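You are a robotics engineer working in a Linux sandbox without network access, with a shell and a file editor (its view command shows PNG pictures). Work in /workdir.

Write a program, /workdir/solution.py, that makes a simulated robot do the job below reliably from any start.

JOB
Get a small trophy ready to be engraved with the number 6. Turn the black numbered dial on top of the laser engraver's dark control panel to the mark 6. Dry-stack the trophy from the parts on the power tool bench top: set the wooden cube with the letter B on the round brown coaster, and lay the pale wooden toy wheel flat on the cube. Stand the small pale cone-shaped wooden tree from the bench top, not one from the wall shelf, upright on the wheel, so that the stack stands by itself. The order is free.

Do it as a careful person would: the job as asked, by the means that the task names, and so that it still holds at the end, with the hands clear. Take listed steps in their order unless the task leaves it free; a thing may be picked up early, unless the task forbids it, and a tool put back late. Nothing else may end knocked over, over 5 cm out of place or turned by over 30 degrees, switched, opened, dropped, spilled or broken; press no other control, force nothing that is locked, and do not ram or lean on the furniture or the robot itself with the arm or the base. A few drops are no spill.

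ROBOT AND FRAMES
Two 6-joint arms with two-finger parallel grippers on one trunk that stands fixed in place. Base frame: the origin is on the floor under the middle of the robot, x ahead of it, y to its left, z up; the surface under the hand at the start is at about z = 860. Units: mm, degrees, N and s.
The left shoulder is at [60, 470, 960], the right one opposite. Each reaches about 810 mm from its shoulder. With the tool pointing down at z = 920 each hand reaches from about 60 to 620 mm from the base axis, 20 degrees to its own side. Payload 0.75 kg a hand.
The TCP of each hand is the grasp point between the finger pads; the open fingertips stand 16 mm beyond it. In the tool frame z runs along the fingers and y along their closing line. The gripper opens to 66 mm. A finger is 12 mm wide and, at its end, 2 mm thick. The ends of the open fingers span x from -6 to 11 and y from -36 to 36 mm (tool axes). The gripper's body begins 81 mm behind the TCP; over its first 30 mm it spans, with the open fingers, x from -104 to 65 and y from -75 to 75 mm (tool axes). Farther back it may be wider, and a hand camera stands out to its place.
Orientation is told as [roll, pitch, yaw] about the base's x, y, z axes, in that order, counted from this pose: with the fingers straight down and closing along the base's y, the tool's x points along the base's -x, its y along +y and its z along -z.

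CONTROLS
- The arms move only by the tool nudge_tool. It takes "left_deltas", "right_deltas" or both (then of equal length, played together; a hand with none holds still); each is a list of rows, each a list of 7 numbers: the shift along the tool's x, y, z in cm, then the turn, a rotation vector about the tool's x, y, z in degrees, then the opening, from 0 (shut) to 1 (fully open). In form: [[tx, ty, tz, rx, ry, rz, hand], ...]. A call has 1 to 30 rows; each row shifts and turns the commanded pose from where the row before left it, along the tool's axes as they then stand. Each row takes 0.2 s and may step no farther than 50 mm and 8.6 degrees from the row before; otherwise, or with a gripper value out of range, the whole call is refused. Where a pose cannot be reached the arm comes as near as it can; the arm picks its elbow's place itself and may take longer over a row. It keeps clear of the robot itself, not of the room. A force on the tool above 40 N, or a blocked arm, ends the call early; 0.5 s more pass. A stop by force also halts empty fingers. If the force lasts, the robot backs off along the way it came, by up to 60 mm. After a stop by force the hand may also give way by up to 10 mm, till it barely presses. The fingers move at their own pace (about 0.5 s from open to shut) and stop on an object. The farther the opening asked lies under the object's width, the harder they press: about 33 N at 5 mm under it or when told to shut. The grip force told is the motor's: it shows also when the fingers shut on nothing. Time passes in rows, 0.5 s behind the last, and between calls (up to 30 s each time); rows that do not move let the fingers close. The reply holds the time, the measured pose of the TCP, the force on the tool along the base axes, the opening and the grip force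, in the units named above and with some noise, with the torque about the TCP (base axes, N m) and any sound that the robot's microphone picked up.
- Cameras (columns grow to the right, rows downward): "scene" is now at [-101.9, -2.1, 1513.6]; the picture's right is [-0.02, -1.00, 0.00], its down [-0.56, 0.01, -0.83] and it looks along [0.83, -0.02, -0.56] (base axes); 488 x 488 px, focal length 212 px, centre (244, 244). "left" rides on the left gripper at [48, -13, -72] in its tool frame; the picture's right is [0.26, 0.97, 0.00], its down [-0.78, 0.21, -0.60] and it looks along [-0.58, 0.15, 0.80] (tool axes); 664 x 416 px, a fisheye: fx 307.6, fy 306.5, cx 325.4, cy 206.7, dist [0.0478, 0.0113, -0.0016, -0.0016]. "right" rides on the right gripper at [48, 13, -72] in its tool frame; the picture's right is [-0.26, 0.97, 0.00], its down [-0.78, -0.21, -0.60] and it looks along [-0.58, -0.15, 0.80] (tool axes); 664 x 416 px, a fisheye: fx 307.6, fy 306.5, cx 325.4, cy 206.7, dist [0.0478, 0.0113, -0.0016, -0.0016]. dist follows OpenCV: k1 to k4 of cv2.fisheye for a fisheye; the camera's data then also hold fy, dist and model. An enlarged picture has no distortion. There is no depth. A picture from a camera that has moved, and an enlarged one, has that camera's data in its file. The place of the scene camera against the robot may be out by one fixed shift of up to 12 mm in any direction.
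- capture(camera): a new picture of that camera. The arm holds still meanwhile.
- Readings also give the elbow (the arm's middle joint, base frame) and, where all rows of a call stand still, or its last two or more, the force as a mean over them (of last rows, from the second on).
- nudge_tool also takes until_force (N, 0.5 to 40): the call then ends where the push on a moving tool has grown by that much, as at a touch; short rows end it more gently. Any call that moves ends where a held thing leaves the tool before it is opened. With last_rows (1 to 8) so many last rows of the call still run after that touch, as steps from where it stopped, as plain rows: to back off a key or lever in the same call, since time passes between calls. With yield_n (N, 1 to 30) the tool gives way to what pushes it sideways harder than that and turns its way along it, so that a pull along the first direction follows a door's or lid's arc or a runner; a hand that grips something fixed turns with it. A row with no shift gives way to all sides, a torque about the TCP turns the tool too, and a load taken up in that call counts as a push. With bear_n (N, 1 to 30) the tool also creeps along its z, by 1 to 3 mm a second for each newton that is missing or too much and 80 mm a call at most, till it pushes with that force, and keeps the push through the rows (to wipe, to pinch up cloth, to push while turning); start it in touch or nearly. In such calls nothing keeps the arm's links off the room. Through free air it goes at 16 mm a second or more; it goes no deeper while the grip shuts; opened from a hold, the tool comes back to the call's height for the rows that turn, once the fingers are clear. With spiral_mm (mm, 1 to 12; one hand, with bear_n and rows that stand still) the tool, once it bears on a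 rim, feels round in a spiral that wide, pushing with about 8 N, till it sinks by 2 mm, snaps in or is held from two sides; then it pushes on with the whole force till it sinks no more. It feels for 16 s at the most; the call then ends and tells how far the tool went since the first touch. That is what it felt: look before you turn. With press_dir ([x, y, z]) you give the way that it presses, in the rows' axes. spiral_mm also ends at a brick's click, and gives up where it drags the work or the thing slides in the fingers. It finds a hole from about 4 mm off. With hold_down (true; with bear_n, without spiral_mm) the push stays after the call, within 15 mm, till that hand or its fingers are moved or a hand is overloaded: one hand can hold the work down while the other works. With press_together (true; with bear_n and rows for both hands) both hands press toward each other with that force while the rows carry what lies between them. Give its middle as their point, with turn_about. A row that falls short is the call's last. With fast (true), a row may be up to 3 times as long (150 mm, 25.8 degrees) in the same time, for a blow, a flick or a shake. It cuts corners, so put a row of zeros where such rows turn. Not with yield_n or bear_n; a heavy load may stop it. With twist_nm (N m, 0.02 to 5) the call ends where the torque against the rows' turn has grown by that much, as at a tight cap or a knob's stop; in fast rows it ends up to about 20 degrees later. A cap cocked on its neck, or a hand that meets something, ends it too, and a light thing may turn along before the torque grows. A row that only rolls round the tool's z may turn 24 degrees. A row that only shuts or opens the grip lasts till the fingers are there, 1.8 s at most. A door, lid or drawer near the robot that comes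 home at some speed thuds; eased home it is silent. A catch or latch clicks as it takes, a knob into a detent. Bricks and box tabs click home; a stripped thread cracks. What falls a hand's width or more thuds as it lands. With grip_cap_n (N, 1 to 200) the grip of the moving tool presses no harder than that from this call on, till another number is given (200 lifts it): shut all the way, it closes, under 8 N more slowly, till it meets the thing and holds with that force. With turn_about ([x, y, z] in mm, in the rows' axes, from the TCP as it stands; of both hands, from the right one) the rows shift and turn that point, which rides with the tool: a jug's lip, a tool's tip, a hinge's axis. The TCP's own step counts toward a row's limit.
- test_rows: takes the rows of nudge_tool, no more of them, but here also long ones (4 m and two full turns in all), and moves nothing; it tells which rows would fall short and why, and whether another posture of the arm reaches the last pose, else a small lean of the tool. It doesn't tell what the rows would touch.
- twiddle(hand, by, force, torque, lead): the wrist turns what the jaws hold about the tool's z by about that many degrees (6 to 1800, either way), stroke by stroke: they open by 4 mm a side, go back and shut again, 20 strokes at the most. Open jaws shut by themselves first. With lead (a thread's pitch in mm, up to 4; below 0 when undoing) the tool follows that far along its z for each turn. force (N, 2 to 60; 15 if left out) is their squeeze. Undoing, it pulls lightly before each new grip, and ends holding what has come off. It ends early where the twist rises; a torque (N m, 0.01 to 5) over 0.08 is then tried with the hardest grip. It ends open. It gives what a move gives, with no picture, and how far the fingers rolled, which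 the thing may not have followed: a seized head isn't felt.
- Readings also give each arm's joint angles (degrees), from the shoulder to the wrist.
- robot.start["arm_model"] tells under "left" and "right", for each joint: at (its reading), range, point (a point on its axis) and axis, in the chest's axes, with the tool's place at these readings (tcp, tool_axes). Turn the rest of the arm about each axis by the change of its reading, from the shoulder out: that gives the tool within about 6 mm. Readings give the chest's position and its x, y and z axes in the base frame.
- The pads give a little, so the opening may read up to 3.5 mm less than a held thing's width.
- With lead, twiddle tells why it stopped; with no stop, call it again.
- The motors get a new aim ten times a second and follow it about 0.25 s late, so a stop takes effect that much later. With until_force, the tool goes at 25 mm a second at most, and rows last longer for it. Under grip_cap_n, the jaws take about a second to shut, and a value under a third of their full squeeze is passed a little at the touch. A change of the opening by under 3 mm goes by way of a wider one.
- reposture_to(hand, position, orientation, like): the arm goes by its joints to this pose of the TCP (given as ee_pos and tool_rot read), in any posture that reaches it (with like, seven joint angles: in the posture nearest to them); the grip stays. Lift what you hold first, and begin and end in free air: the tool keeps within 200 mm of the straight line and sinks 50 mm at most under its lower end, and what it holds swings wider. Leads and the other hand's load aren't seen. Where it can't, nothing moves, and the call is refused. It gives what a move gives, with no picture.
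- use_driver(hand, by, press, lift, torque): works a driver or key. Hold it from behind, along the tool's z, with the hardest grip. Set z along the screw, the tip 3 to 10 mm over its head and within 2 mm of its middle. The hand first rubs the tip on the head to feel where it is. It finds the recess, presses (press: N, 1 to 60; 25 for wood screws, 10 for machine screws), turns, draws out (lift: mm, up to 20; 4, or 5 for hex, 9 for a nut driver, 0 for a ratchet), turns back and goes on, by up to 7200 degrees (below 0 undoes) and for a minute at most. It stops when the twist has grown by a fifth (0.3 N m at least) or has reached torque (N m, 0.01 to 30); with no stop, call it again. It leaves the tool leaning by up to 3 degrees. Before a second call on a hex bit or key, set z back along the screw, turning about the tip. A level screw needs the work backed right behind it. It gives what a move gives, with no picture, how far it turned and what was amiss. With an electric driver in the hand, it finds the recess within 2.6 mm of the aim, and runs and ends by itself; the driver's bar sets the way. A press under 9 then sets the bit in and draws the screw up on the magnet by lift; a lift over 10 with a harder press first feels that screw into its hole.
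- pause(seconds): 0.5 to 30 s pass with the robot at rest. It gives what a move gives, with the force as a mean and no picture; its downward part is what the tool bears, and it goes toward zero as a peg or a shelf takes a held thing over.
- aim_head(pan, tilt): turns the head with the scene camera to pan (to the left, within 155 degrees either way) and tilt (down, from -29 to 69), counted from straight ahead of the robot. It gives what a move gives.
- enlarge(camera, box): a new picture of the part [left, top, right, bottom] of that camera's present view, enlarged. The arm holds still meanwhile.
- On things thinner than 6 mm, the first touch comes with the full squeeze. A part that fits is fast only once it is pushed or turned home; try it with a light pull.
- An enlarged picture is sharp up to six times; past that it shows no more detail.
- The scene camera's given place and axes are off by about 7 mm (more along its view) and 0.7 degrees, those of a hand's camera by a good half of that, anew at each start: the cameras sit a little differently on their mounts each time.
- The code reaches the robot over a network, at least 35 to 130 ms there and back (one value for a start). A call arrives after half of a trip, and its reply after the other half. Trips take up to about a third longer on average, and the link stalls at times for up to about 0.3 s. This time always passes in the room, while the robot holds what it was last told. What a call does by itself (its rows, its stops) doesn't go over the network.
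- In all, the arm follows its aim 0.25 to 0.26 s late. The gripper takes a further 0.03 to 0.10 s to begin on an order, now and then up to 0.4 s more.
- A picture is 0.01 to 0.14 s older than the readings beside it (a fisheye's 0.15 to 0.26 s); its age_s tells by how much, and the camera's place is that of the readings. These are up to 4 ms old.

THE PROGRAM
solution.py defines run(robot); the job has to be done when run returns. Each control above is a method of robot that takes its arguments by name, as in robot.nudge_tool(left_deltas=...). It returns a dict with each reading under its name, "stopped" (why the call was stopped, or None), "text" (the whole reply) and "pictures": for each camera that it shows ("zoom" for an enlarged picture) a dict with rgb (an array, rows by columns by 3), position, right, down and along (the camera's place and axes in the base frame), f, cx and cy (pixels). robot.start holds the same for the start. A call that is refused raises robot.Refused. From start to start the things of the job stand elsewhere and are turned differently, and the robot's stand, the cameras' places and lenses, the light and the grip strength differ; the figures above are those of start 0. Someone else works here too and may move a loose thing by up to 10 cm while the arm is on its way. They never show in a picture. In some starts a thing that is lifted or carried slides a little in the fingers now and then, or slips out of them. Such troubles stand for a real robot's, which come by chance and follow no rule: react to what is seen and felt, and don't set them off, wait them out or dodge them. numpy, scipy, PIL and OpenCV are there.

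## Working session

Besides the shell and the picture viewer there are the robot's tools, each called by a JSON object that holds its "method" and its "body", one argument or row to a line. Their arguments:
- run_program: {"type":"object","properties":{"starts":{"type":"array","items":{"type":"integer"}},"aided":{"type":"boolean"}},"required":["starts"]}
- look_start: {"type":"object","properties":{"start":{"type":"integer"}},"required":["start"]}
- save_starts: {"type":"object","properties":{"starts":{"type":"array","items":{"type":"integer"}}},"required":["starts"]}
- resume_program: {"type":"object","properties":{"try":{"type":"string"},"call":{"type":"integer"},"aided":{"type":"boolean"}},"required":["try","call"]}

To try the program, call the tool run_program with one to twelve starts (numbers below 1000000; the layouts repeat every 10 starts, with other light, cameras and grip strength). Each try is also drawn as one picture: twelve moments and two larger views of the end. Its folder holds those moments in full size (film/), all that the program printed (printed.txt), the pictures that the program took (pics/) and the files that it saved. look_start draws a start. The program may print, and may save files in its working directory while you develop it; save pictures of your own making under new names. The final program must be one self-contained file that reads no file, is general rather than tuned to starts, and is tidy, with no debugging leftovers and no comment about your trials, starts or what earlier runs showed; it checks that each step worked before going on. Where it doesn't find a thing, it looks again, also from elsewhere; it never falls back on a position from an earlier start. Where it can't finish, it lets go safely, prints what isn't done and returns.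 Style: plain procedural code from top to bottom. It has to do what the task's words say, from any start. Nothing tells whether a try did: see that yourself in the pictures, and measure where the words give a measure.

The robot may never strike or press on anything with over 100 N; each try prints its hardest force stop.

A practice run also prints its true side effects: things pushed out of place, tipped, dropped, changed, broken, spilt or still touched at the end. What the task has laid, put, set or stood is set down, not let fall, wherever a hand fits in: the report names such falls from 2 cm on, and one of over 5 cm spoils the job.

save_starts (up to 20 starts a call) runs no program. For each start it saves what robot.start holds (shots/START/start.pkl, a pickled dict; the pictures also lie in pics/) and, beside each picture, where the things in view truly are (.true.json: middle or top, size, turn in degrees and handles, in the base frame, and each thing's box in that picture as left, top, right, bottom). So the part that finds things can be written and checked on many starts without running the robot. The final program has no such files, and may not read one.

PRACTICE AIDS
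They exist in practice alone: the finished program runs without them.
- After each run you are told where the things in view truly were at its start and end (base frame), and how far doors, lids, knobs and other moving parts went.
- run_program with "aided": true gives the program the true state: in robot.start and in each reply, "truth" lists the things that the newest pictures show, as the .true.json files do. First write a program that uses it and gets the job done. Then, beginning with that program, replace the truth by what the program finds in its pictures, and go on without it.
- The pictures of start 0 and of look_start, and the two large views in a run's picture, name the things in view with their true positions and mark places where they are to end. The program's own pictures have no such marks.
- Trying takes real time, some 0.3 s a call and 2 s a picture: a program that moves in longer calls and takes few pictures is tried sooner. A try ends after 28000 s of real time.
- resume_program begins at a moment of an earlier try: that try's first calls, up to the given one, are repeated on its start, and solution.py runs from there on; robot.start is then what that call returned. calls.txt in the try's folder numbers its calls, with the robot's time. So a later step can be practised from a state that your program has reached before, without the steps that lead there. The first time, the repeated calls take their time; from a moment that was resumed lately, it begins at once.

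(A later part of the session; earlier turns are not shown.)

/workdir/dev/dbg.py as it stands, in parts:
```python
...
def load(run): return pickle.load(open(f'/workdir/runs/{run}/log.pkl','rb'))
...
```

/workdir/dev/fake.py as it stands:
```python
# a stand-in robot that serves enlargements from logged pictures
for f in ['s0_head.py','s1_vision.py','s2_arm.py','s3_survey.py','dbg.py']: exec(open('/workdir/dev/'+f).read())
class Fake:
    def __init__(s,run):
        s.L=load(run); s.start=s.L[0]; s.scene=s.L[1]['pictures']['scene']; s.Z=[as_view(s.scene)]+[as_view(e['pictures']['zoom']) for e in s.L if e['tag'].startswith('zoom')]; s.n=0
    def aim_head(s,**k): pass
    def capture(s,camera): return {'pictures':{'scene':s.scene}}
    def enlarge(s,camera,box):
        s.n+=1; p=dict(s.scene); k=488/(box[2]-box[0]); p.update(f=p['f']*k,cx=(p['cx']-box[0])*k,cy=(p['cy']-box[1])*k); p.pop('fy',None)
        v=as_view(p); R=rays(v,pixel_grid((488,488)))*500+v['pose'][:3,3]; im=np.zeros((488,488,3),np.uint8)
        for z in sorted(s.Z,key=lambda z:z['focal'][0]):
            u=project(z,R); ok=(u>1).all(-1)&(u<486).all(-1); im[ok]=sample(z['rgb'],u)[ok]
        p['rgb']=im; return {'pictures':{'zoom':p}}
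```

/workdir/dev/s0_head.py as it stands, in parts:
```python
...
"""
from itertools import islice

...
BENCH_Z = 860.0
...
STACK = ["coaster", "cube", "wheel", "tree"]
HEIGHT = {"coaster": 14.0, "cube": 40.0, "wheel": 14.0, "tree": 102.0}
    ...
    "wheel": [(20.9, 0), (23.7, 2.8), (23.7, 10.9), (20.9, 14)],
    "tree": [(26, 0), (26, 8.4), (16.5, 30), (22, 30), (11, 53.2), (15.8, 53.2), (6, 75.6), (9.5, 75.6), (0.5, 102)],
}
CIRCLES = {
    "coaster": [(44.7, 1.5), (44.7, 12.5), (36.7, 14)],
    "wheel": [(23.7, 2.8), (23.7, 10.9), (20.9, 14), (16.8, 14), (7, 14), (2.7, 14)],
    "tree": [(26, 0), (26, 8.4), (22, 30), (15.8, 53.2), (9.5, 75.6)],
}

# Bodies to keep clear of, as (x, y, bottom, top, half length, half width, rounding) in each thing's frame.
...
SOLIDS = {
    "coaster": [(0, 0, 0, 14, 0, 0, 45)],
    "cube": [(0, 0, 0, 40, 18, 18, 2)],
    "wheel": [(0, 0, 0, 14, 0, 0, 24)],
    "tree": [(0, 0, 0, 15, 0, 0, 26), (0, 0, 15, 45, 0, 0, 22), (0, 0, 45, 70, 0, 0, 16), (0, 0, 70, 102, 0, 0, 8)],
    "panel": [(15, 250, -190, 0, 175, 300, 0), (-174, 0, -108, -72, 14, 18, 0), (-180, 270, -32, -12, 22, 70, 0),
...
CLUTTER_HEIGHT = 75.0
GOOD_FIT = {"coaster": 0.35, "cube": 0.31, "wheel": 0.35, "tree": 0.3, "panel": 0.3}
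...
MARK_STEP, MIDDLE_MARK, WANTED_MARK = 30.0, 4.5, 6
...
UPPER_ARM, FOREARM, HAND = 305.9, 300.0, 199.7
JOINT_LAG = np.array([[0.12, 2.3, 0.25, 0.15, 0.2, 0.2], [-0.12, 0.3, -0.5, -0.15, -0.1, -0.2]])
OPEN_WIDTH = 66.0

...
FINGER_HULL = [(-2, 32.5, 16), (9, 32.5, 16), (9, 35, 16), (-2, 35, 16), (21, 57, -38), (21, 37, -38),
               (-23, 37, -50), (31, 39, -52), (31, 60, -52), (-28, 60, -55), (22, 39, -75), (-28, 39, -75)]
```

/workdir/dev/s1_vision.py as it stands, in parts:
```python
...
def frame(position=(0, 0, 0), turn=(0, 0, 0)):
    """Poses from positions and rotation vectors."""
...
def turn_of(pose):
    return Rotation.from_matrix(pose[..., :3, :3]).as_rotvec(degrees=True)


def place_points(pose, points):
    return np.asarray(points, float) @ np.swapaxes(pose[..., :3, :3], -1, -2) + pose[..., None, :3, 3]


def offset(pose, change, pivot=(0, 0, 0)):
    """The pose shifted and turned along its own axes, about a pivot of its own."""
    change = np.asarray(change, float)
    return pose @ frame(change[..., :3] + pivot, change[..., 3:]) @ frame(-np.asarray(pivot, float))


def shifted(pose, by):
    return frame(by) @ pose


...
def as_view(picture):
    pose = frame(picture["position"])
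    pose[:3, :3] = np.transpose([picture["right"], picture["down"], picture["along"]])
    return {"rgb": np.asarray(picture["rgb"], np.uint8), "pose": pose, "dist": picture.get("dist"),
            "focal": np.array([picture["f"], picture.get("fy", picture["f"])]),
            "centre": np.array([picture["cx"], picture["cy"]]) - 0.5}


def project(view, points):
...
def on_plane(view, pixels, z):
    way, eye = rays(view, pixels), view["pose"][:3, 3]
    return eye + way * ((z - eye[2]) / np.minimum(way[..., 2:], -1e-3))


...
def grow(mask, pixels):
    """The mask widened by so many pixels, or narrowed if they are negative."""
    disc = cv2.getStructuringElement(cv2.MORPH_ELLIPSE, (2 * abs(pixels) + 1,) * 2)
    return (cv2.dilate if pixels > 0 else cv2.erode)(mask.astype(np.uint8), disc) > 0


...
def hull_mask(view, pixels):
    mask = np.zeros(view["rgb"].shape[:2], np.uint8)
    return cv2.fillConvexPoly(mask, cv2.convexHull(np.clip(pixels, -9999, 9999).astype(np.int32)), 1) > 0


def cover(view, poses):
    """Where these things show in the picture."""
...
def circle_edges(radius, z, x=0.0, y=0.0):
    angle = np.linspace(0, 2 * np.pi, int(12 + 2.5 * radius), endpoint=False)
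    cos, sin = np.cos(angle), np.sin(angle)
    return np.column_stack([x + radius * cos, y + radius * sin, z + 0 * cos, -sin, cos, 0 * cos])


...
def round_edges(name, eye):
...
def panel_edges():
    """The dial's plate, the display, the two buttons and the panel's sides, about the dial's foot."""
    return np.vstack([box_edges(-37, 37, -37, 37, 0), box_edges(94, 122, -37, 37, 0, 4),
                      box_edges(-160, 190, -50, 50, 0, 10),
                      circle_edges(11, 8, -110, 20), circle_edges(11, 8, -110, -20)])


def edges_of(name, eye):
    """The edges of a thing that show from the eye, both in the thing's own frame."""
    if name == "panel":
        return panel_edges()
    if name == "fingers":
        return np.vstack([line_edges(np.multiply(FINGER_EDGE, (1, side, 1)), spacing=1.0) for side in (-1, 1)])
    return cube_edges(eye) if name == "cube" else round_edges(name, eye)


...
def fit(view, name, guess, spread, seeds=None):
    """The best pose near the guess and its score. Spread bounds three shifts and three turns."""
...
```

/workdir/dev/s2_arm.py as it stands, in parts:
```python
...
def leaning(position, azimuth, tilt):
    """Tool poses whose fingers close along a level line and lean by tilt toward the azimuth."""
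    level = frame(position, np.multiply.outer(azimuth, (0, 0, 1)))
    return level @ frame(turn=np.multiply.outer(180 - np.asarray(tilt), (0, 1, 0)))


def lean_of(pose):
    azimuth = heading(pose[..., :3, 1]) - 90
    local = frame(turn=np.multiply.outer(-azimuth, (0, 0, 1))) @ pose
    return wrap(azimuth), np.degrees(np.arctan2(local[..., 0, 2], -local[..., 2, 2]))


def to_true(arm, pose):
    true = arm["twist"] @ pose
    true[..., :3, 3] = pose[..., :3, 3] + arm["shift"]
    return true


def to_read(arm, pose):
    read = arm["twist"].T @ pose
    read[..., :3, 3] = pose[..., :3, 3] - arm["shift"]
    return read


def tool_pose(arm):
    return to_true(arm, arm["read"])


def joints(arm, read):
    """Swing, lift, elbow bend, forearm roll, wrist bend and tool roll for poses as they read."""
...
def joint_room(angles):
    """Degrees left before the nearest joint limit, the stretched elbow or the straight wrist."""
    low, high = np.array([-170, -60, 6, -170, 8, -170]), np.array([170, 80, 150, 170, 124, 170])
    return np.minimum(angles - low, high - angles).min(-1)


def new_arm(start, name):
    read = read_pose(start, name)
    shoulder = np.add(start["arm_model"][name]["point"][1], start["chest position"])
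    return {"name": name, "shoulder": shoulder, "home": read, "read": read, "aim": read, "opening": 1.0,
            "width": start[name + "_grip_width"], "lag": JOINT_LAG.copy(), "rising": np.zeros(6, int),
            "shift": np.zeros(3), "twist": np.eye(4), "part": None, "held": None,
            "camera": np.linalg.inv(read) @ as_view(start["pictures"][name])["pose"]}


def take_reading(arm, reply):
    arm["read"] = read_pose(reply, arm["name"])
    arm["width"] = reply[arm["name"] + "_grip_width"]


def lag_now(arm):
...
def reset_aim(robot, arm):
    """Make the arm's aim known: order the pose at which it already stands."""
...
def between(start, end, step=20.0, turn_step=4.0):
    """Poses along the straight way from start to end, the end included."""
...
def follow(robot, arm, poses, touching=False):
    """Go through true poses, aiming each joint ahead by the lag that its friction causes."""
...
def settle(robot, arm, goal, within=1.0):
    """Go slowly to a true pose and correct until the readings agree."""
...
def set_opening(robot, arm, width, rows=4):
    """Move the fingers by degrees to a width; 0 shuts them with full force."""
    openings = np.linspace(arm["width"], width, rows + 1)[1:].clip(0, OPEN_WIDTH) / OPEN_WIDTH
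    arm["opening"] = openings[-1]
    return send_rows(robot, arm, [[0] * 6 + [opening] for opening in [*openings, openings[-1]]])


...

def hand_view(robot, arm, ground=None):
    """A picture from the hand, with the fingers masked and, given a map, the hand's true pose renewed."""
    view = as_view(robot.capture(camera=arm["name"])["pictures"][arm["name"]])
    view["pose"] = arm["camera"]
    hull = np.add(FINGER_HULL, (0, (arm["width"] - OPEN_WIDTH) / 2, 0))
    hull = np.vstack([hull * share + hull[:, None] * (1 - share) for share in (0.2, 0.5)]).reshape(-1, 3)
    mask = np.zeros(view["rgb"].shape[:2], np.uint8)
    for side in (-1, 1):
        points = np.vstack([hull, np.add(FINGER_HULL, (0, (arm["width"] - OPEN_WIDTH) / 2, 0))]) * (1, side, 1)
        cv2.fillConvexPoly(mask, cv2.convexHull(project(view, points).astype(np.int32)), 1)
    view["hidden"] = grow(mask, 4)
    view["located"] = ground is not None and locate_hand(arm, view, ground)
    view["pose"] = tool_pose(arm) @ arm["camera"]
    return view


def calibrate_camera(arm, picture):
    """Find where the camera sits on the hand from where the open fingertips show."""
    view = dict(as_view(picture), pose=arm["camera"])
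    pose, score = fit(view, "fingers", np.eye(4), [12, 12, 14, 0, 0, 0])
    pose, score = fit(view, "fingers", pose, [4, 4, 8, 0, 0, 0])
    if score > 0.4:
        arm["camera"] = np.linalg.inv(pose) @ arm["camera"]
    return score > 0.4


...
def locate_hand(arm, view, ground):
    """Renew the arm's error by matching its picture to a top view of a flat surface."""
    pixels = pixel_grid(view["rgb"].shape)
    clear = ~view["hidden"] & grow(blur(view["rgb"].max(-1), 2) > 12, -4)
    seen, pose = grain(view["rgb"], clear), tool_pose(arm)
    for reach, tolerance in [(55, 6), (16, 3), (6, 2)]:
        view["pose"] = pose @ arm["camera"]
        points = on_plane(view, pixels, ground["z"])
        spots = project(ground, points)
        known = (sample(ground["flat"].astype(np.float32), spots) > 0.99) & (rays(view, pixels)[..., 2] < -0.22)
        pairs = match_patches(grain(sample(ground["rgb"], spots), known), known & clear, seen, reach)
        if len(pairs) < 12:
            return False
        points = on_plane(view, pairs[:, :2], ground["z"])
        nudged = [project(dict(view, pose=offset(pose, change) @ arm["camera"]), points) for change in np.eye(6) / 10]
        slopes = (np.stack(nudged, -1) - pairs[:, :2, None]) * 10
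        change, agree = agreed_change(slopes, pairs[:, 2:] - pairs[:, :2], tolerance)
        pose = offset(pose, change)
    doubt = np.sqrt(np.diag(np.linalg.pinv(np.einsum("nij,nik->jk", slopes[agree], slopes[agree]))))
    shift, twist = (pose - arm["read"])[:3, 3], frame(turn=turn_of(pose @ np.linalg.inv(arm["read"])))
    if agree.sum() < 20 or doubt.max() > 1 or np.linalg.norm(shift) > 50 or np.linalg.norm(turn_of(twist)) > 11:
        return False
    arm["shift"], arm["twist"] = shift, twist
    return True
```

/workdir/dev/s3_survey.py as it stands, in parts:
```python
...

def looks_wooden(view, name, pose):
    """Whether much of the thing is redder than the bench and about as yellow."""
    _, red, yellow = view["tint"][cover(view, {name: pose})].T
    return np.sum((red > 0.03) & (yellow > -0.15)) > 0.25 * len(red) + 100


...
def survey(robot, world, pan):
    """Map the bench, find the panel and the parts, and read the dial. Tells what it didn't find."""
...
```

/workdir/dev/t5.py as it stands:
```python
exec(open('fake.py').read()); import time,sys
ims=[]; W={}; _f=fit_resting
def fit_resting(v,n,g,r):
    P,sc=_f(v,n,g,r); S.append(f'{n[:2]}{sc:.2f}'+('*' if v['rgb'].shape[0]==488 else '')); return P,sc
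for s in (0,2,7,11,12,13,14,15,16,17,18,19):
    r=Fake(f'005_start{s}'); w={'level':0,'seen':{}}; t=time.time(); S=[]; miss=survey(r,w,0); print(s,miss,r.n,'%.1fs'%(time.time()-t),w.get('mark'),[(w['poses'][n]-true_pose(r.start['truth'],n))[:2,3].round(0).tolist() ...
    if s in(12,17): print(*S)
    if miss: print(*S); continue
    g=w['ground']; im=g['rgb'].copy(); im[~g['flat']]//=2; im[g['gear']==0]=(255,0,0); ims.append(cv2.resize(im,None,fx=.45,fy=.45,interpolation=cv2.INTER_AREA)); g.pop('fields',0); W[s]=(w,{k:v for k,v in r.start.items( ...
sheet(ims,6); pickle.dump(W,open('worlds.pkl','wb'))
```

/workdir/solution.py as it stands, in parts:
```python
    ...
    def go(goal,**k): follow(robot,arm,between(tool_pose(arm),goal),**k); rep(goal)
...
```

```bash
cd /workdir/dev; python3 - <<'E'
s=open('s3_survey.py').read()
s=s.replace('looks_wooden','has_its_colour').replace('"""Whether much of the thing is redder than the bench and about as yellow."""','"""Whether much of a part shows wood that is redder than the bench, or the cube\'s blue paint."""')
s=s.replace('return np.sum((red > 0.03) & (yellow > -0.15)) > 0.25 * len(red) + 100','right = (red > 0.03) & (yellow > -0.15) | (red < -0.5) & (name == "cube")\n    return right.sum() > 0.25 * len(right) + 100')
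open('s3_survey.py','w').write(s)
s=open('s0_head.py').read()
s+='''

# Spheres (x, y, z, radius) round a finger, from its inner face, and round the rest of the hand, with a margin.
FINGER_BALLS = np.array([(3.5, 1.5, 11, 5.5), (2, 6, -3, 11), (1, 11, -20, 17), (-9, 15, -42, 18), (12, 15, -42, 18),
                         (-14, 16, -62, 19), (16, 16, -62, 19)])
HAND_BALLS = np.array([*[(0, y, -90, 28) for y in range(-60, 61, 30)], (52, -14, -84, 19), (52, 14, -84, 19),
                       (-92, 0, -120, 38), (-50, 0, -128, 28), (0, 0, -125, 40), (0, 0, -165, 39)])

# How things are gripped: the height on the thing, how far along the tool that spot lies, the best tilt,
# and the width that the fingers then read.
GRIP_HEIGHT = {"cube": 22.0, "wheel": 9.5, "tree": 29.5, "knob": 18.0}
GRIP_DEPTH = {"cube": 7.0, "wheel": 11.0, "tree": 5.0, "knob": 10.0}
GRIP_TILT = {"cube": 25.0, "wheel": 20.0, "tree": 35.0, "knob": 25.0}
GRIP_WIDTH = {"cube": (34, 47), "wheel": (41, 51), "tree": (24, 54), "knob": (24, 36)}
'''
open('s0_head.py','w').write(s)
E
python3 t5.py | grep -v '^pa' | cut -c1-60
cat > s4_plan.py <<'E'


# ---------------------------------------------------------------- planning

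def backed(pose, distance):
    return pose @ frame((0, 0, -distance))


def lifted(pose, height):
    return shifted(pose, (0, 0, height))


def turned(pose, pivot, angles):
    """The pose turned about the upright line through a pivot."""
    return frame(pivot, np.multiply.outer(angles, (0, 0, 1))) @ shifted(pose, -pivot)


def arm_balls(arm, poses, angles):
    """Middles and radii of spheres that enclose the arm and what it holds, for each true pose."""
    half_width = (OPEN_WIDTH if arm["part"] is None else arm["width"]) / 2
    finger = FINGER_BALLS + (0, half_width, 0, 0)
    balls = [finger, finger * (1, -1, 1, 1), HAND_BALLS]
    for _, _, bottom, top, length, _, rounding in SOLIDS.get(arm["part"], []):
        rim = circle_edges(1, 0)[:, :3] * (length * 1.3 + rounding - 7)
        middles = place_points(arm["held"], np.vstack([rim + (0, 0, bottom + 7), [(0, 0, top - 7)]]))
        balls.append(np.pad(middles, ((0, 0), (0, 1)), constant_values=7))
    balls = np.vstack(balls)
    swing, lift = np.radians(angles[:, 0]), np.radians(angles[:, 1])
    upper = UPPER_ARM * np.column_stack([np.sin(lift) * np.cos(swing), np.sin(lift) * np.sin(swing), np.cos(lift)])
    elbow, wrist = (arm["shoulder"] + arm["shift"] + upper)[:, None], place_points(poses, [(0, 0, -HAND)])
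    forearm = wrist + (elbow - wrist) * np.linspace(0, 1, 9)[:, None]
    middles = np.concatenate([place_points(poses, balls[:, :3]), forearm, elbow - upper[:, None] * 0.2], axis=1)
    return middles, np.concatenate([balls[:, 3], [41, 46, 46, 46, 40, 40, 40, 42, 54, 50]])


def clearance(world, middles, radii, ignore):
    """For each set of spheres, the gap to the nearest thing; negative if one touches it or the bench."""
    ground = world["ground"]
    pixels = project(ground, middles * (1, 1, 0) + (0, 0, BENCH_Z)).clip(0, np.array(ground["gear"].shape[::-1]) - 1)
    across = ground["gear"][pixels[..., 1].astype(int), pixels[..., 0].astype(int)]
    gap = np.hypot(across, (middles[..., 2] - BENCH_Z - CLUTTER_HEIGHT).clip(0))
    for name, pose in world["poses"].items():
        local = (middles - pose[:3, 3]) @ pose[:3, :3]
        for x, y, bottom, top, length, width, rounding in SOLIDS[name] if name != ignore else []:
            out = (abs(local - (x, y, (bottom + top) / 2)) - (length, width, (top - bottom) / 2)).clip(0)
            gap = np.minimum(gap, np.hypot((np.hypot(out[..., 0], out[..., 1]) - rounding).clip(0), out[..., 2]))
    return (np.where(middles[..., 2] - radii < BENCH_Z, 0, gap) - radii).min(1)


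def risk(world, arm, poses, ignore=None, wanted_gap=25.0):
    """How awkward true tool poses are: 0 with room to spare, infinite if out of reach or blocked."""
    shape, poses = poses.shape[:-2], poses.reshape(-1, 4, 4)
    angles = joints(arm, to_read(arm, poses))
    room, risks = joint_room(angles), np.full(len(poses), np.inf)
    able = room > 0
    gap = clearance(world, *arm_balls(arm, poses[able], angles[able]), ignore)
    awkward = (1 - room[able] / 20).clip(0) ** 2 + (angles[able, 3] / 130) ** 2
    risks[able] = np.where(gap < 0, np.inf, 3 * (1 - gap / wanted_gap).clip(0) ** 2 + awkward)
    return risks.reshape(shape)


def stand_risk(world, arm, poses, ignore):
    """The risk of tool poses together with that of backing out of them."""
    steps = [poses, backed(poses, 20), backed(poses, 40), backed(poses, LOOK_FROM), lifted(poses, 15)]
    return risk(world, arm, np.stack(steps), ignore).max(0)


def grips(name, tilt):
    """Tool poses in a thing's frame that grip it from each side."""
    sides = np.arange(0, 360, 90 if name == "cube" else 7.5)
    return leaning((0, 0, GRIP_HEIGHT[name]), sides, tilt) @ frame((-3, 0, -GRIP_DEPTH[name]))


def best_move(world, arms, name, start, goal):
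    """Risk, arm and tool pose of the best grip that takes a part from its pose to a goal."""
    best = (np.inf, None, None)
    for arm in arms:
        for tilt in range(20 if name == "tree" else 0, 71, 5):
            picks = start @ grips(name, tilt)
            pick_risks = stand_risk(world, arm, picks, name)
            if np.isfinite(pick_risks.min()):
                places = turned(goal @ grips(name, tilt)[0], goal[:3, 3], np.arange(0, 360, 7.5))
                total = pick_risks.min() + stand_risk(world, arm, places, name).min()
                total += ((tilt - GRIP_TILT[name]) / 30) ** 2
                best = min(best, (total, arm, picks[pick_risks.argmin()]), key=lambda move: move[0])
    return best


def free_spots(world):
    """Poses on the bare bench at which a part could be put down for a while."""
    ground = world["ground"]
    room = cv2.distanceTransform(ground["flat"].astype(np.uint8), cv2.DIST_L2, 3)
    pixels = np.argwhere(room[::45, ::45] > 45)[:, ::-1] * 45
    return frame(on_plane(ground, pixels, BENCH_Z))


def plan_move(world, arms, name, goal):
    """Arm, grip and goal for a part: the stack if one grip gets it there, else a spot on the way."""
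    start = world["poses"][name]
    total, arm, pick = best_move(world, arms, name, start, goal)
    if np.isfinite(total):
        return arm, pick, goal
    best = (np.inf, None, None, None)
    for spot in free_spots(world):
        onward = best_move(world, arms, name, spot, goal)[0]
        if onward < best[0]:
            total, arm, pick = best_move(world, arms, name, start, spot)
            total += onward + np.linalg.norm((spot - start)[:3, 3]) / 300
            best = min(best, (total, arm, pick, spot), key=lambda move: move[0])
    return best[1:]


def plan_stroke(world, arms, angle):
    """Arm, grip and angle of the best stroke that turns the knob by the angle, or by whole marks of it."""
    knob = world["poses"]["knob"]
    best = (np.inf, None, None, None)
    for limit in (3, 2, 1):
        stroke = angle if abs(angle) < (limit + 0.5) * MARK_STEP else np.sign(angle) * limit * MARK_STEP
        for arm in arms:
            for tilt in range(0, 61, 5):
                picks = knob @ grips("knob", tilt)
                arcs = turned(picks[:, None], knob[:3, 3], np.linspace(0, stroke, 7))
                risks = stand_risk(world, arm, arcs, "knob").max(1)
                total = risks.min() + ((tilt - GRIP_TILT["knob"]) / 30) ** 2 + 0.5 * abs(angle - stroke) / MARK_STEP
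                best = min(best, (total, arm, picks[risks.argmin()], stroke), key=lambda move: move[0])
    return best[1:]


def plan_way(world, arm, end):
    """Poses along a clear way from where the tool is to the end, low if it carries a part."""
    start = tool_pose(arm)
    random = np.random.default_rng(0)
    best, least, best_detour = None, np.inf, np.zeros((2, 4))
    for attempt in range(160):
        detour = random.normal(size=(2, 4)) * random.choice([20, 50, 110]) * (attempt > 0)
        detour = best_detour + detour / 3 if attempt % 2 and best is not None else detour
        corners = [backed(shifted(pose, by[:3]), abs(by[3]) / 2) for pose, by in zip([start, end], detour)]
        way = np.vstack([between(one, other) for one, other in zip([start, *corners], [*corners, end])])
        risks = risk(world, arm, way, arm["part"], 25 if arm["part"] else 50)
        risks[0] = min(risks[0], 10)
        height = (way[:, 2, 3] - BENCH_Z) / 100 if arm["part"] else 0
        cost = np.sum(risks + height + 0.3)
        if cost < least:
            best, least, best_detour = way, cost, detour
    return best
E
sed -i 's/^OPEN_WIDTH = 66.0/OPEN_WIDTH = 66.0\nLOOK_FROM = 60.0/' s0_head.py
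cat > t6.py <<'E'
exec(open('fake.py').read()); exec(open('s4_plan.py').read()); import time
W=pickle.load(open('worlds.pkl','rb'))
def desc(arm,p): return f"{arm['name']} az {lean_of(p)[0]:.0f} tilt {lean_of(p)[1]:.0f} q {joints(arm,p).round(0)}"
for s in (0,11,12,13,14,15,16,7,18,19):
    w,st=W[s]; arms=[new_arm(st,h) for h in('left','right')]; t=time.time()
    arm,pick,stroke=plan_stroke(w,arms,-90); print(s,'dial',desc(arm,pick),stroke,plan_way(w,arm,backed(pick,60)) is not None,'%.1f'%(time.time()-t))
    for below,name in zip(STACK,STACK[1:]):
        t=time.time(); goal=lifted(w['poses'][below],HEIGHT[below]); tot=best_move(w,arms,name,w['poses'][name],goal)[0]; arm,pick,g=plan_move(w,arms,name,goal)
        print('  ',name,'%.1f'%tot,desc(arm,pick) if arm else None,'' if g is goal or g is None else g[:3,3],'%.1f'%(time.time()-t),arm and plan_way(w,arm,backed(pick,60)) is not None,'%.1f'%(time.time()-t))
        w['poses'][name]=goal
E
python3 t6.py
```

```text
0 None 8 12.3s 3.05 [[-8.0, -4.0], [-7.0, -4.0], [-5.0, -5.0
2 None 8 12.6s 3.1 [[-7.0, -5.0], [-6.0, -4.0], [-5.0, -3.0]
7 None 8 12.5s 3.05 [[-7.0, -1.0], [-10.0, -2.0], [-11.0, -3
11 None 8 12.8s 3.05 [[-6.0, -3.0], [-5.0, -2.0], [-1.0, -2.
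12 None 8 14.1s 3.0 [[-1.0, 2.0], [1.0, 0.0], [4.0, 0.0], [1
13 None 8 13.3s 3.0 [[7.0, 2.0], [8.0, 3.0], [10.0, 3.0], [7
14 None 8 14.9s 3.1 [[-3.0, -12.0], [-4.0, -13.0], [-4.0, -1
15 None 8 13.1s 3.0 [[6.0, 2.0], [7.0, 3.0], [8.0, 3.0], [6.
16 None 8 15.5s 2.9 [[2.0, -4.0], [2.0, -3.0], [4.0, -3.0], 
17 None 8 14.8s 3.05 [[-2.0, -12.0], [-5.0, -11.0], [-5.0, -
18 None 8 13.2s 3.05 [[3.0, 2.0], [2.0, 2.0], [2.0, 2.0], [1
19 None 8 17.9s 3.0 [[-2.0, -5.0], [-1.0, -5.0], [3.0, -5.0]
0 dial left az 8 tilt 40 q [-45.  44.  36.  32.  76. -54.] -90 True 0.9
   cube 2.5 right az 68 tilt 45 q [ 58.  44.  76.  25.  17. -30.]  0.1 True 0.5
   wheel 0.9 right az 60 tilt 20 q [ 51.  28.  95.   5.  38. -13.]  0.4 True 0.8
   tree 0.1 right az -90 tilt 35 q [ 49.  42.  73. -22.  93. 143.]  0.2 True 0.6
11 dial left az 16 tilt 30 q [-39.  44.  33.  24.  85. -53.] -90 True 1.0
   cube 0.7 right az 66 tilt 25 q [65. 44. 68.  1. 44. -2.]  0.2 True 0.6
   wheel 0.9 right az 60 tilt 20 q [55. 35. 84.  3. 42. -7.]  0.4 True 0.8
   tree 0.1 right az -75 tilt 35 q [ 55.  47.  65. -26.  92. 134.]  0.2 True 0.6
12 dial left az 23 tilt 50 q [-34.  55.  22.  42.  75. -57.] -90 True 0.7
   cube inf None  1.8 None 1.8
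   wheel 1.1 right az 30 tilt 30 q [ 54.  50.  60. -17.  44.  34.]  0.3 True 0.6
   tree 0.1 right az 30 tilt 35 q [ 42.  35.  85. -16.  26.  24.]  0.2 True 0.7
13 dial left az 15 tilt 40 q [-45.  51.  24.  34.  83. -57.] -90 True 1.3
   cube 2.1 right az 42 tilt 40 q [ 69.  59.  46. -26.  41.  40.]  0.3 True 1.1
   wheel 0.9 right az 60 tilt 20 q [ 50.  30.  91.   5.  39. -14.]  0.4 True 0.8
   tree 0.1 right az 158 tilt 35 q [  26.   43.   71.   25.   91. -137.]  0.2 True 0.6
14 dial left az 29 tilt 25 q [-25.  34.  47.  20.  84. -54.] -90 True 1.1
   cube 0.9 left az -50 tilt 30 q [-47.  15. 115.  -4.  20.   6.]  0.1 True 0.4
   wheel 1.0 left az -38 tilt 30 q [-57.  27. 100.  22.  27. -38.]  0.3 True 0.6
   tree 0.1 left az -60 tilt 35 q [-57.  43.  72.  -3.  30.   5.]  0.2 True 0.6
15 dial left az 15 tilt 45 q [-38.  49.  29.  36.  74. -55.] -90 True 0.7
   cube 0.9 right az 23 tilt 30 q [ 64.  51.  56. -25.  52.  53.]  0.1 True 0.5
   wheel 1.3 right az 30 tilt 35 q [ 56.  37.  85. -31.  29.  50.]  0.3 True 0.6
   tree 0.1 right az -68 tilt 35 q [ 51.  52.  55. -30.  91. 123.]  0.2 True 0.5
16 dial left az 15 tilt 45 q [-39.  49.  29.  36.  74. -55.] -90 True 0.7
   cube 0.8 right az 90 tilt 30 q [ 58.  50.  58.  21.  48. -43.]  0.2 True 0.5
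   wheel 1.1 left az -60 tilt 30 q [-56.  51.  58.  -3.  41.   5.]  0.3 True 0.6
   tree 0.1 right az 45 tilt 30 q [ 37.  25.  99.   9.  26. -16.]  0.2 True 0.5
7 dial left az 22 tilt 25 q [-34.  43.  33.  20.  90. -53.] -90 True 0.9
   cube 0.9 left az 32 tilt 30 q [ -61.   23.  103.   35.   60. -113.]  0.1 True 0.4
   wheel 0.9 left az -60 tilt 20 q [-59.  42.  72.  -0.  47.   1.]  0.4 True 0.8
   tree 0.1 right az 158 tilt 35 q [  36.   49.   60.   29.   90. -126.]  0.2 True 0.6
18 dial left az 22 tilt 25 q [-33.  45.  30.  20.  91. -52.] -90 True 0.8
   cube 0.8 left az 38 tilt 25 q [ -59.   45.   65.   26.   75. -105.]  0.2 True 0.5
   wheel 0.9 left az -60 tilt 25 q [-58.  40.  77.  -2.  39.   3.]  0.4 True 0.8
   tree 0.1 left az -60 tilt 35 q [-62.  59.  43.   1.  43.  -2.]  0.2 True 0.6
19 dial left az 15 tilt 25 q [-33.  39.  39.  19.  85. -47.] -90 True 1.0
   cube 0.8 right az 84 tilt 25 q [ 63.  52.  52.  11.  52. -26.]  0.2 True 0.6
   wheel 0.9 left az -60 tilt 20 q [-58.  43.  69.  -1.  48.   2.]  0.4 True 0.7
   tree 0.1 left az -60 tilt 35 q [-62.  61.  39.   1.  45.  -2.]  0.2 True 0.6
```

```bash
cd /workdir/dev; python3 - <<'E'
s=open('s4_plan.py').read()
s=s.replace('+ (angles[able, 3] / 130) ** 2','+ (angles[able, 3] / 150) ** 2 + (angles[able, 5] / 120) ** 2')
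a=s.index('def grips('); b=s.index('def free_spots')
s=s[:a]+'''def grips(name, tilt, short=0.0):
    """Tool poses in a thing's frame that grip it from each side, so many mm short of its middle."""
    grip = leaning((-short, 0, GRIP_HEIGHT[name] + short * 0.7), 0, tilt) @ frame((-3, 0, -GRIP_DEPTH[name]))
    return turned(grip, np.zeros(3), np.arange(0, 360, 90 if name == "cube" else 7.5))


def best_move(world, arms, name, start, goal):
    """Risk, arm and tool pose of the best grip that takes a part from its pose to a goal."""
    best = (np.inf, None, None)
    tilts = np.arange(20 if name == "tree" else 0, 73, 4)
    for arm, tilt, short in product(arms, tilts, (0, 6, 12) if name == "cube" else (0,)):
        options = grips(name, tilt, short)
        pick_risks = stand_risk(world, arm, start @ options, name)
        if pick_risks.min() < best[0]:
            places = turned(goal @ options[0], goal[:3, 3], np.arange(0, 360, 7.5))
            total = pick_risks.min() + stand_risk(world, arm, places, name).min()
            total += ((tilt - GRIP_TILT[name]) / 30) ** 2 + (short / 12) ** 2
            best = min(best, (total, arm, start @ options[pick_risks.argmin()]), key=lambda move: move[0])
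    return best


'''+s[b:]
s=s.replace('''def plan_way(''','''def lookout(world, arm, pose):
    """A roomy tool pose behind and above the given one, from which the hand camera sees the ground."""
    azimuth, tilt = lean_of(pose)
    choices = np.array(list(product([-50, 0, 50, 100, 150], [-50, 0, 50], [90, 130, 170])), float)
    places = pose[:3, 3] + choices * (-1, 1, 1) @ frame(turn=(0, 0, azimuth))[:3, :3].T
    poses = np.concatenate([leaning(places, azimuth, lean) for lean in np.clip([tilt - 20, tilt], 0, [30, 45])])
    detours = np.linalg.norm((poses - backed(pose, 110))[:, :3, 3], axis=1)
    return poses[np.argmin(risk(world, arm, poses, wanted_gap=60) + detours / 100)]


def plan_way(''')
open('s4_plan.py','w').write(s)
s=open('s0_head.py').read()
s=s.replace('import islice','import islice, product')
s=s.replace('''(0.5, 102)],
''','''(0.5, 102)],
    "knob": [(7, 0), (7, 14), (15.3, 14), (15.3, 20.5), (13.5, 22)],
''').replace('''(9.5, 75.6)],
''','''(9.5, 75.6)],
    "knob": [(7, 0), (15.3, 14), (15.3, 20.5)],
''')
open('s0_head.py','w').write(s)
s=open('s1_vision.py').read()
s=s.replace('        return panel_edges()','        return np.vstack([panel_edges(), round_edges("knob", eye)])')
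open('s1_vision.py','w').write(s)
s=open('s2_arm.py').read()
a=s.index('def hand_view'); b=s.index('def calibrate_camera')
s=s[:a]+'''def hand_view(robot, world, arm):
    """A picture from the hand with the fingers masked. It renews the hand's true pose if it shows enough bench."""
    view = dict(as_view(robot.capture(camera=arm["name"])["pictures"][arm["name"]]), pose=arm["camera"])
    hull = np.add(FINGER_HULL, (0, (arm["width"] - OPEN_WIDTH) / 2, 0))
    hull = np.vstack([hull * share + hull[:, None] * (1 - share) for share in (0.2, 0.5)]).reshape(-1, 3)
    view["hidden"] = grow(hull_mask(view, project(view, hull)) | hull_mask(view, project(view, hull * (1, -1, 1))), 4)
    view["load"] = grow(cover(view, {arm["part"]: arm["held"]} if arm["part"] else {}), 8)
    view["located"] = locate_hand(arm, view, world["ground"])
    view["pose"] = tool_pose(arm) @ arm["camera"]
    return view


'''+s[b:]
s=s.replace('clear = ~view["hidden"] & grow(','clear = ~view["hidden"] & ~view["load"] & grow(').replace('ground["z"]','BENCH_Z').replace('to a top view of a flat surface','to the top view of the bench')
s=s.replace('''"rising": np.zeros(6, int),
''','''"rising": np.zeros(6, int),
            "joints": start[name + "_joint angles"],
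''')
s=s.replace('''    arm["width"] = reply[arm["name"] + "_grip_width"]
''','''    arm["width"] = reply[arm["name"] + "_grip_width"]
    arm["joints"] = reply[arm["name"] + "_joint angles"]
''').replace('''        take_reading(arm, reply)
        arm["joints"] = reply[arm["name"] + "_joint angles"]
''','''        take_reading(arm, reply)
''')
open('s2_arm.py','w').write(s)
E
cat > s5_job.py <<'E'


# ---------------------------------------------------------------- the steps of the job

def travel(robot, world, arm, end):
    way = plan_way(world, arm, end)
    if way is None:
        print(f"The {arm['name']} arm has no clear way.")
    return way is not None and follow(robot, arm, way)


def go_straight(robot, arm, end, step=10.0):
    return follow(robot, arm, between(tool_pose(arm), end, step))


def see_again(view, world, name, reach):
    """Renew a thing's pose from a hand's picture, and tell whether it is still there."""
    shape = "panel" if name == "knob" else name
    pose, score = fit(view, shape, world["poses"][name], [reach, reach, reach / 2, 0, 0, 8 * (name == "cube")])
    if name == "knob":
        pose, score = fit(view, shape, pose, [4, 4, 4, 3, 3, 3])
    if score < GOOD_FIT[shape] * 0.8:
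        print(f"The {name} is not where it was seen.")
        return False
    world["poses"][name] = pose
    return True


def take_hold(robot, world, arm, name, pick):
    """Close in on a thing, looking at it on the way, and grip it."""
    grip = np.linalg.inv(world["poses"][name]) @ pick
    if not travel(robot, world, arm, lookout(world, arm, pick)):
        return False
    hand_view(robot, world, arm)
    if not travel(robot, world, arm, backed(pick, LOOK_FROM)):
        return False
    for reach, distance in [(18, 24), (5, 0)]:
        if not see_again(hand_view(robot, world, arm), world, name, reach):
            return False
        pick = world["poses"][name] @ grip
        if joint_room(joints(arm, to_read(arm, pick))) < -1:
            print(f"The {name} is out of reach with this grip.")
            return False
        if not (go_straight(robot, arm, backed(pick, distance), 6) and settle(robot, arm, backed(pick, distance))):
            return False
    set_opening(robot, arm, 0, 8)
    if not GRIP_WIDTH[name][0] < arm["width"] < GRIP_WIDTH[name][1]:
        print(f"The fingers missed the {name}.")
        return False
    return True


def turn_dial(robot, world, arms):
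    """One stroke of the knob toward the wanted mark. Gives the arm that was used."""
    arm, pick, stroke = plan_stroke(world, arms, (world["mark"] - WANTED_MARK) * MARK_STEP)
    if arm is not None and take_hold(robot, world, arm, "knob", pick):
        knob = world["poses"]["knob"]
        angles = np.linspace(0, stroke, int(abs(stroke) / 3) + 2)[1:]
        follow(robot, arm, knob @ frame(turn=np.outer(angles, (0, 0, 1))) @ np.linalg.inv(knob) @ tool_pose(arm), True)
    return arm


def is_holding(arm):
    return arm["part"] is not None and GRIP_WIDTH[arm["part"]][0] < arm["width"] < GRIP_WIDTH[arm["part"]][1]


def see_load(view, arm):
    """Renew how the part sits in the fingers, since it may have slid."""
    name, tool = arm["part"], tool_pose(arm)
    for spread in ([4, 4, 4, 4, 4, 4 * (name == "cube")], [12, 12, 18, 20, 20, 10 * (name == "cube")]):
        pose, score = fit(view, name, tool @ arm["held"], spread)
        if score > GOOD_FIT[name]:
            arm["held"] = np.linalg.inv(tool) @ pose
            return


def plan_place(world, arm, goal):
    """The goal turned about its upright so that it suits the arm, and the risk of that."""
    goals = turned(goal, goal[:3, 3], np.arange(0, 360, 5))
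    risks = stand_risk(world, dict(arm, part=None), goals @ np.linalg.inv(arm["held"]), arm["part"])
    return goals[risks.argmin()], risks.min()


def see_support(robot, world, arm, support, goal):
    """Look past the held part at what it is to stand on. Gives the goal as seen, or None if that has gone."""
    place = goal @ np.linalg.inv(arm["held"])
    poses = np.stack([lifted(offset(place, (0, side, -back, 0, 0, 0)), 10)
                      for side, back in product((-70, 70), (25, 45))])
    if not travel(robot, world, arm, poses[risk(world, arm, poses, arm["part"]).argmin()]):
        return None
    view = hand_view(robot, world, arm)
    see_load(view, arm)
    past = dict(view, hidden=view["hidden"] | view["load"])
    past.pop("fields")
    if not see_again(past, world, support, 12):
        return None
    goal = goal.copy()
    goal[:3, 3] = world["poses"][support][:3, 3] + (0, 0, HEIGHT[support])
    return goal


def set_down(robot, world, arm, goal):
    """Lower the held part onto the goal until that bears it, and let go."""
    if not travel(robot, world, arm, lifted(goal @ np.linalg.inv(arm["held"]), 18)):
        return False
    see_load(hand_view(robot, world, arm), arm)
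    place = goal @ np.linalg.inv(arm["held"])
    if not (go_straight(robot, arm, lifted(place, 7), 4) and settle(robot, arm, lifted(place, 7), 1.5)):
        return False
    for depth in (5, 9, 13):
        if not follow(robot, arm, between(lifted(place, 7 if depth == 5 else 4 - depth), lifted(place, -depth), 2), True):
            return False
        if tool_pose(arm)[2, 3] > place[2, 3] - depth + 3.5:
            let_go(robot, arm)
            return True
    print(f"Nothing bears the {arm['part']}.")
    go_straight(robot, arm, lifted(place, 18))
    return False


def let_go(robot, arm):
    arm["part"] = None
    set_opening(robot, arm, OPEN_WIDTH)


def stack_part(robot, world, arms):
    """Take the next part to the stack, or nearer to it. Gives the arm that was used."""
    support, name = STACK[world["level"]:world["level"] + 2]
    top = frame(world["poses"][support][:3, 3] + (0, 0, HEIGHT[support]))
    arm, pick, goal = plan_move(world, arms, name, top)
    if arm is None:
        print(f"No grip takes the {name} to the stack.")
        return None
    if not take_hold(robot, world, arm, name, pick):
        return arm
    origin, onto_stack = world["poses"].pop(name), goal is top
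    arm["part"], arm["held"] = name, np.linalg.inv(tool_pose(arm)) @ origin
    go_straight(robot, arm, lifted(tool_pose(arm), 18), 5)
    for _ in range(2):
        if not is_holding(arm):
            break
        seen = plan_place(world, arm, goal)[0]
        if onto_stack:
            seen = see_support(robot, world, arm, support, seen)
        if seen is not None and set_down(robot, world, arm, seen):
            world["poses"][name] = seen
            world["level"] += onto_stack
    if is_holding(arm) and set_down(robot, world, arm, origin):
        world["poses"][name] = origin
    return arm


def withdraw(robot, world, arm):
    """Open the hand, back out the way it points and go home."""
    let_go(robot, arm)
    ways = [between(tool_pose(arm), backed(tool_pose(arm), distance), 8) for distance in (LOOK_FROM, 30)]
    for way in ways:
        if joint_room(joints(arm, to_read(arm, way[-1]))) > 0:
            follow(robot, arm, way)
            break
    return travel(robot, world, arm, to_true(arm, arm["home"]))


def left_to_do(world):
    todo = [f"stack the {name}" for name in STACK[world["level"] + 1:]]
    return todo if abs(world["mark"] - WANTED_MARK) < 0.25 else [f"turn the dial to {WANTED_MARK}"] + todo


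def run(robot):
    arms = [new_arm(robot.start, name) for name in ("left", "right")]
    for arm in arms:
        calibrate_camera(arm, robot.start["pictures"][arm["name"]])
        reset_aim(robot, arm)
    world = {"level": 0, "mark": np.inf}
    for rounds_left in range(14, -1, -1):
        for pan in (0, 30, -30):
            missing = survey(robot, world, pan)
            if missing is None:
                break
            print(f"The {missing} was not found with the head turned to {pan}.")
        todo = left_to_do(world)
        if missing or not todo or not rounds_left:
            break
        arm = turn_dial(robot, world, arms) if "dial" in todo[0] else stack_part(robot, world, arms)
        if arm is None:
            break
        withdraw(robot, world, arm)
    print("Not done: " + ", ".join(todo) + "." if todo else "The dial is set and the trophy stands.")
E
cat > logger.py <<'E'


# ======== development logging (not part of the final program)
import pickle as _pickle, time as _time
_LOG = []; _R = {}
class _Spy:
    def __init__(s, robot): s.r = robot; s.start = robot.start; s.Refused = robot.Refused; s.last = robot.start; s.n = 0
    def __getattr__(s, name):
        def call(**kw):
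            r = getattr(s.r, name)(**kw); s.n += 1
            if 'clock' in r: s.last = r
            if 'truth' in r: _R['truth'] = r['truth']
            return r
        return call
def _p(*a): _LOG.append(' '.join(str(x) for x in ('[%d %.0fs]' % (_R['r'].n, _R['r'].last['clock']),) + a))
def _wrap(name, after):
    f = globals()[name]
    def g(*a, **k):
        out = f(*a, **k); after(out, *a, **k); return out
    globals()[name] = g
_VIEWS = []
def _fit(out, view, name, guess, spread, seeds=None):
    if 'tint' in view or name == 'fingers': return
    d = np.linalg.inv(guess) @ out[0]
    _p('  fit', 'hand' if view['dist'] is not None else 'head', name, '%.2f' % out[1], (out[0] - guess)[:3, 3], turn_of(d), 'at', out[0][:3, 3])
    _VIEWS.append((_R['r'].n, name, out[0], out[1], {k: (cv2.imencode('.png', v.astype(np.uint8))[1] if k in ('rgb', 'hidden') else v) for k, v in view.items() if k in ('rgb', 'pose', 'dist', 'focal', 'centre', 'hidden')}, guess, spread))
def _tr():
    return [(t['name'][-5:], t['centre'], t.get('tilt')) if 'now' not in t else ('dial', t['now']) for t in _R.get('truth', []) if t['name'] in ('letter block', 'toy wheel', 'turned tree', 'laser engraver numeral dial', 'coaster')]
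_wrap('fit', _fit)
_wrap('hand_view', lambda v, r, w, a: _p('look', v['located'], a['shift'], turn_of(a['twist']), 'w', a['width'], *_tr()))
_wrap('follow', lambda ok, r, a, poses, t=False: _p('  go', a['name'][0], len(poses), ok, 'T' * t, poses[-1][:3, 3], np.array(lean_of(poses[-1])).round(0), 'miss', (tool_pose(a) - poses[-1])[:3, 3], 'F', r.last[a['name'] + '_wrist_force']))
_wrap('set_opening', lambda ok, r, a, w, n=4: _p('grip', w, ok, a['width'], tool_pose(a)[:3, 3], 'F', r.last[a['name'] + '_wrist_force']))
_wrap('survey', lambda m, r, w, pan: _p('SURVEY', m, w['mark'], w['level'], *_tr()))
_print = print
def print(*a): _print(*a); _p('>>>', *a)
_run = run
def run(robot):
    np.set_printoptions(precision=1, suppress=True, linewidth=170); _R['r'] = _Spy(robot); t = _time.time()
    try: _run(_R['r'])
    finally:
        _print('calls', _R['r'].n, 'real', round(_time.time() - t)); open('log.txt', 'w').write('\n'.join(_LOG) + '\n'); _pickle.dump(_VIEWS, open('views.pkl', 'wb'))
E
cat > build.sh <<'E'
cd /workdir/dev; cat s0_head.py s1_vision.py s2_arm.py s3_survey.py s4_plan.py s5_job.py > ../final.py
if [ "$1" = final ]; then cp ../final.py ../solution.py; else cat ../final.py logger.py > ../solution.py; fi; python3 -m py_compile ../solution.py
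E
sh build.sh; python3 t6.py | grep -A3 -E '^(12|13|14|7|18) '
```

```text
12 dial left az 8 tilt 40 q [-29.  53.  19.  24.  75. -37.] -60.0 True 0.7
   cube inf right az 62 tilt 56 q [ 48.  77.  17.  23.  33. -27.] [435. 110. 860.] 5.9 True 6.2
   wheel 1.2 right az 30 tilt 28 q [ 54.  51.  57. -15.  47.  32.]  0.2 True 0.5
   tree 0.1 right az 38 tilt 32 q [40. 36. 82. -3. 30.  5.]  0.1 True 0.4
13 dial left az 15 tilt 40 q [-45.  51.  24.  34.  83. -57.] -90 True 0.5
   cube 1.6 right az 42 tilt 40 q [ 69.  57.  48. -26.  41.  41.]  0.3 True 0.6
   wheel 1.0 right az 53 tilt 16 q [51. 32. 88.  1. 45. -2.]  0.3 True 0.5
   tree 0.2 right az 38 tilt 28 q [ 37.  16. 112.   0.  24.  -0.]  0.1 True 0.4
14 dial left az 29 tilt 20 q [-23.  37.  41.  16.  90. -51.] -90 True 0.8
   cube 0.7 left az -50 tilt 28 q [-47.  14. 114.  -3.  24.   5.]  0.2 True 0.4
   wheel 1.0 left az -52 tilt 28 q [-53.  27.  99.   1.  26.  -2.]  0.2 True 0.5
   tree 0.1 left az -60 tilt 32 q [-57.  44.  69.  -2.  35.   4.]  0.1 True 0.4
--
7 dial left az 22 tilt 25 q [-34.  43.  33.  20.  90. -53.] -90 True 0.6
   cube 1.8 left az 32 tilt 28 q [ -61.   22.  103.   32.   61. -111.]  0.4 True 0.6
   wheel 1.0 left az -60 tilt 16 q [-59.  44.  67.  -0.  53.   1.]  0.3 True 0.6
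   tree 0.3 left az -60 tilt 32 q [-63.  60.  38.   2.  49.  -4.]  0.2 True 0.5
18 dial left az 22 tilt 25 q [-33.  45.  30.  20.  91. -52.] -90 True 0.6
   cube 0.7 right az 38 tilt 32 q [ 65.  56.  47. -18.  49.  35.]  0.4 True 0.7
   wheel 1.0 left az -60 tilt 20 q [-58.  42.  71.  -1.  47.   3.]  0.4 True 0.8
   tree 0.1 left az -60 tilt 36 q [-62.  58.  45.   1.  41.  -2.]  0.2 True 0.6
```

{"method": "run_program", "body": {
  "starts": [21],
  "aided": true
}}

```text
start 21: the program ran to its end; ended at 369 s after 209 calls; force stops 0; side effects: none; picture: runs/007_start21/film.png
truly, at the start (base frame, mm): laser engraver numeral dial middle [560.0, 180.0, 1064.0], turned to 90.0 degrees (shut 0.0, open 270.0); letter block middle [309.0, 55.0, 880.0], turned -25.0 degrees; coaster middle [458.0, -7.0, 867.0], turned -18.0 degrees; toy wheel middle [350.0, -50.0, 867.0], turned 90.0 degrees; turned tree middle [380.0, -170.0, 911.0], turned 90.0 degrees; laser engraver lid middle [546.0, 450.0, 1041.0], turned to -0.0 degrees (shut 0.0, open 92.0); battery pack release button middle [385.0, -345.0, 882.0], turned to -0.0 degrees (shut 0.0, open 12.0); battery pack middle [468.0, -530.0, 897.0], turned -139.0 degrees; battery pack middle [440.0, -350.0, 886.0], turned -95.0 degrees; laser engraver mode dial middle [386.0, 180.0, 960.0], turned to -0.0 degrees (shut 0.0, open 90.0); cordless drill trigger middle [588.0, -563.0, 897.0], slid to -0.0 (shut 0.0, open 8.0); cordless drill middle [580.0, -560.0, 897.0], turned -83.0 degrees
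truly, at the end (base frame, mm): laser engraver numeral dial middle [560.0, 180.0, 1064.0], turned to 179.8 degrees (shut 0.0, open 270.0); letter block middle [461.0, -2.0, 894.0], turned -39.0 degrees; coaster middle [459.0, -6.0, 867.0], turned -18.0 degrees; toy wheel middle [462.0, -1.0, 921.0], turned 80.0 degrees; turned tree middle [462.0, -1.0, 979.0], turned 90.0 degrees; laser engraver lid middle [546.0, 450.0, 1041.0], turned to -0.0 degrees (shut 0.0, open 92.0); battery pack release button middle [385.0, -345.0, 882.0], turned to -0.0 degrees (shut 0.0, open 12.0); battery pack middle [468.0, -530.0, 897.0], turned -139.0 degrees; laser engraver start button middle [450.0, 200.0, 1054.0], slid to -0.0 (shut 0.0, open 4.0); battery pack middle [440.0, -350.0, 886.0], turned -95.0 degrees; laser engraver mode dial middle [386.0, 180.0, 960.0], turned to -0.0 degrees (shut 0.0, open 90.0); cordless drill trigger middle [588.0, -563.0, 897.0], slid to -0.0 (shut 0.0, open 8.0); cordless drill middle [580.0, -560.0, 897.0], turned -83.0 degrees
truly, parts that move: laser engraver numeral dial turns from 0 (shut) to 270 (open) degrees: 90 at the start, 89.9 to 179.8 on the way, 179.8 at the end; laser engraver lid turns from 0 (shut) to 92 (open) degrees: -0 at the start, -0 to -0 on the way, -0 at the end; battery pack release button turns from 0 (shut) to 12 (open) degrees: -0 at the start, -0 to -0 on the way, -0 at the end; laser engraver mode dial turns from 0 (shut) to 90 (open) degrees: -0 at the start, -0 to -0 on the way, -0 at the end; cordless drill trigger slides from 0 (shut) to 8 (open) mm: -0 at the start, -0 to -0 on the way, -0 at the end; laser engraver start button slides from 0 (shut) to 4 (open) mm: -0 at the start, -0 to -0 on the way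, -0 at the end; laser engraver stop button slides from 0 (shut) to 4 (open) mm: -0 at the start, -0 to -0 on the way, -0 at the end; power tool bench second upper drawer slides from 0 (shut) to 336 (open) mm: 0 at the start, 0 to 0 on the way, 0 at the end
The knob is not where it was seen.
The knob is not where it was seen.
The knob is not where it was seen.
The dial is set and the trophy stands.
calls 209 real 732
```

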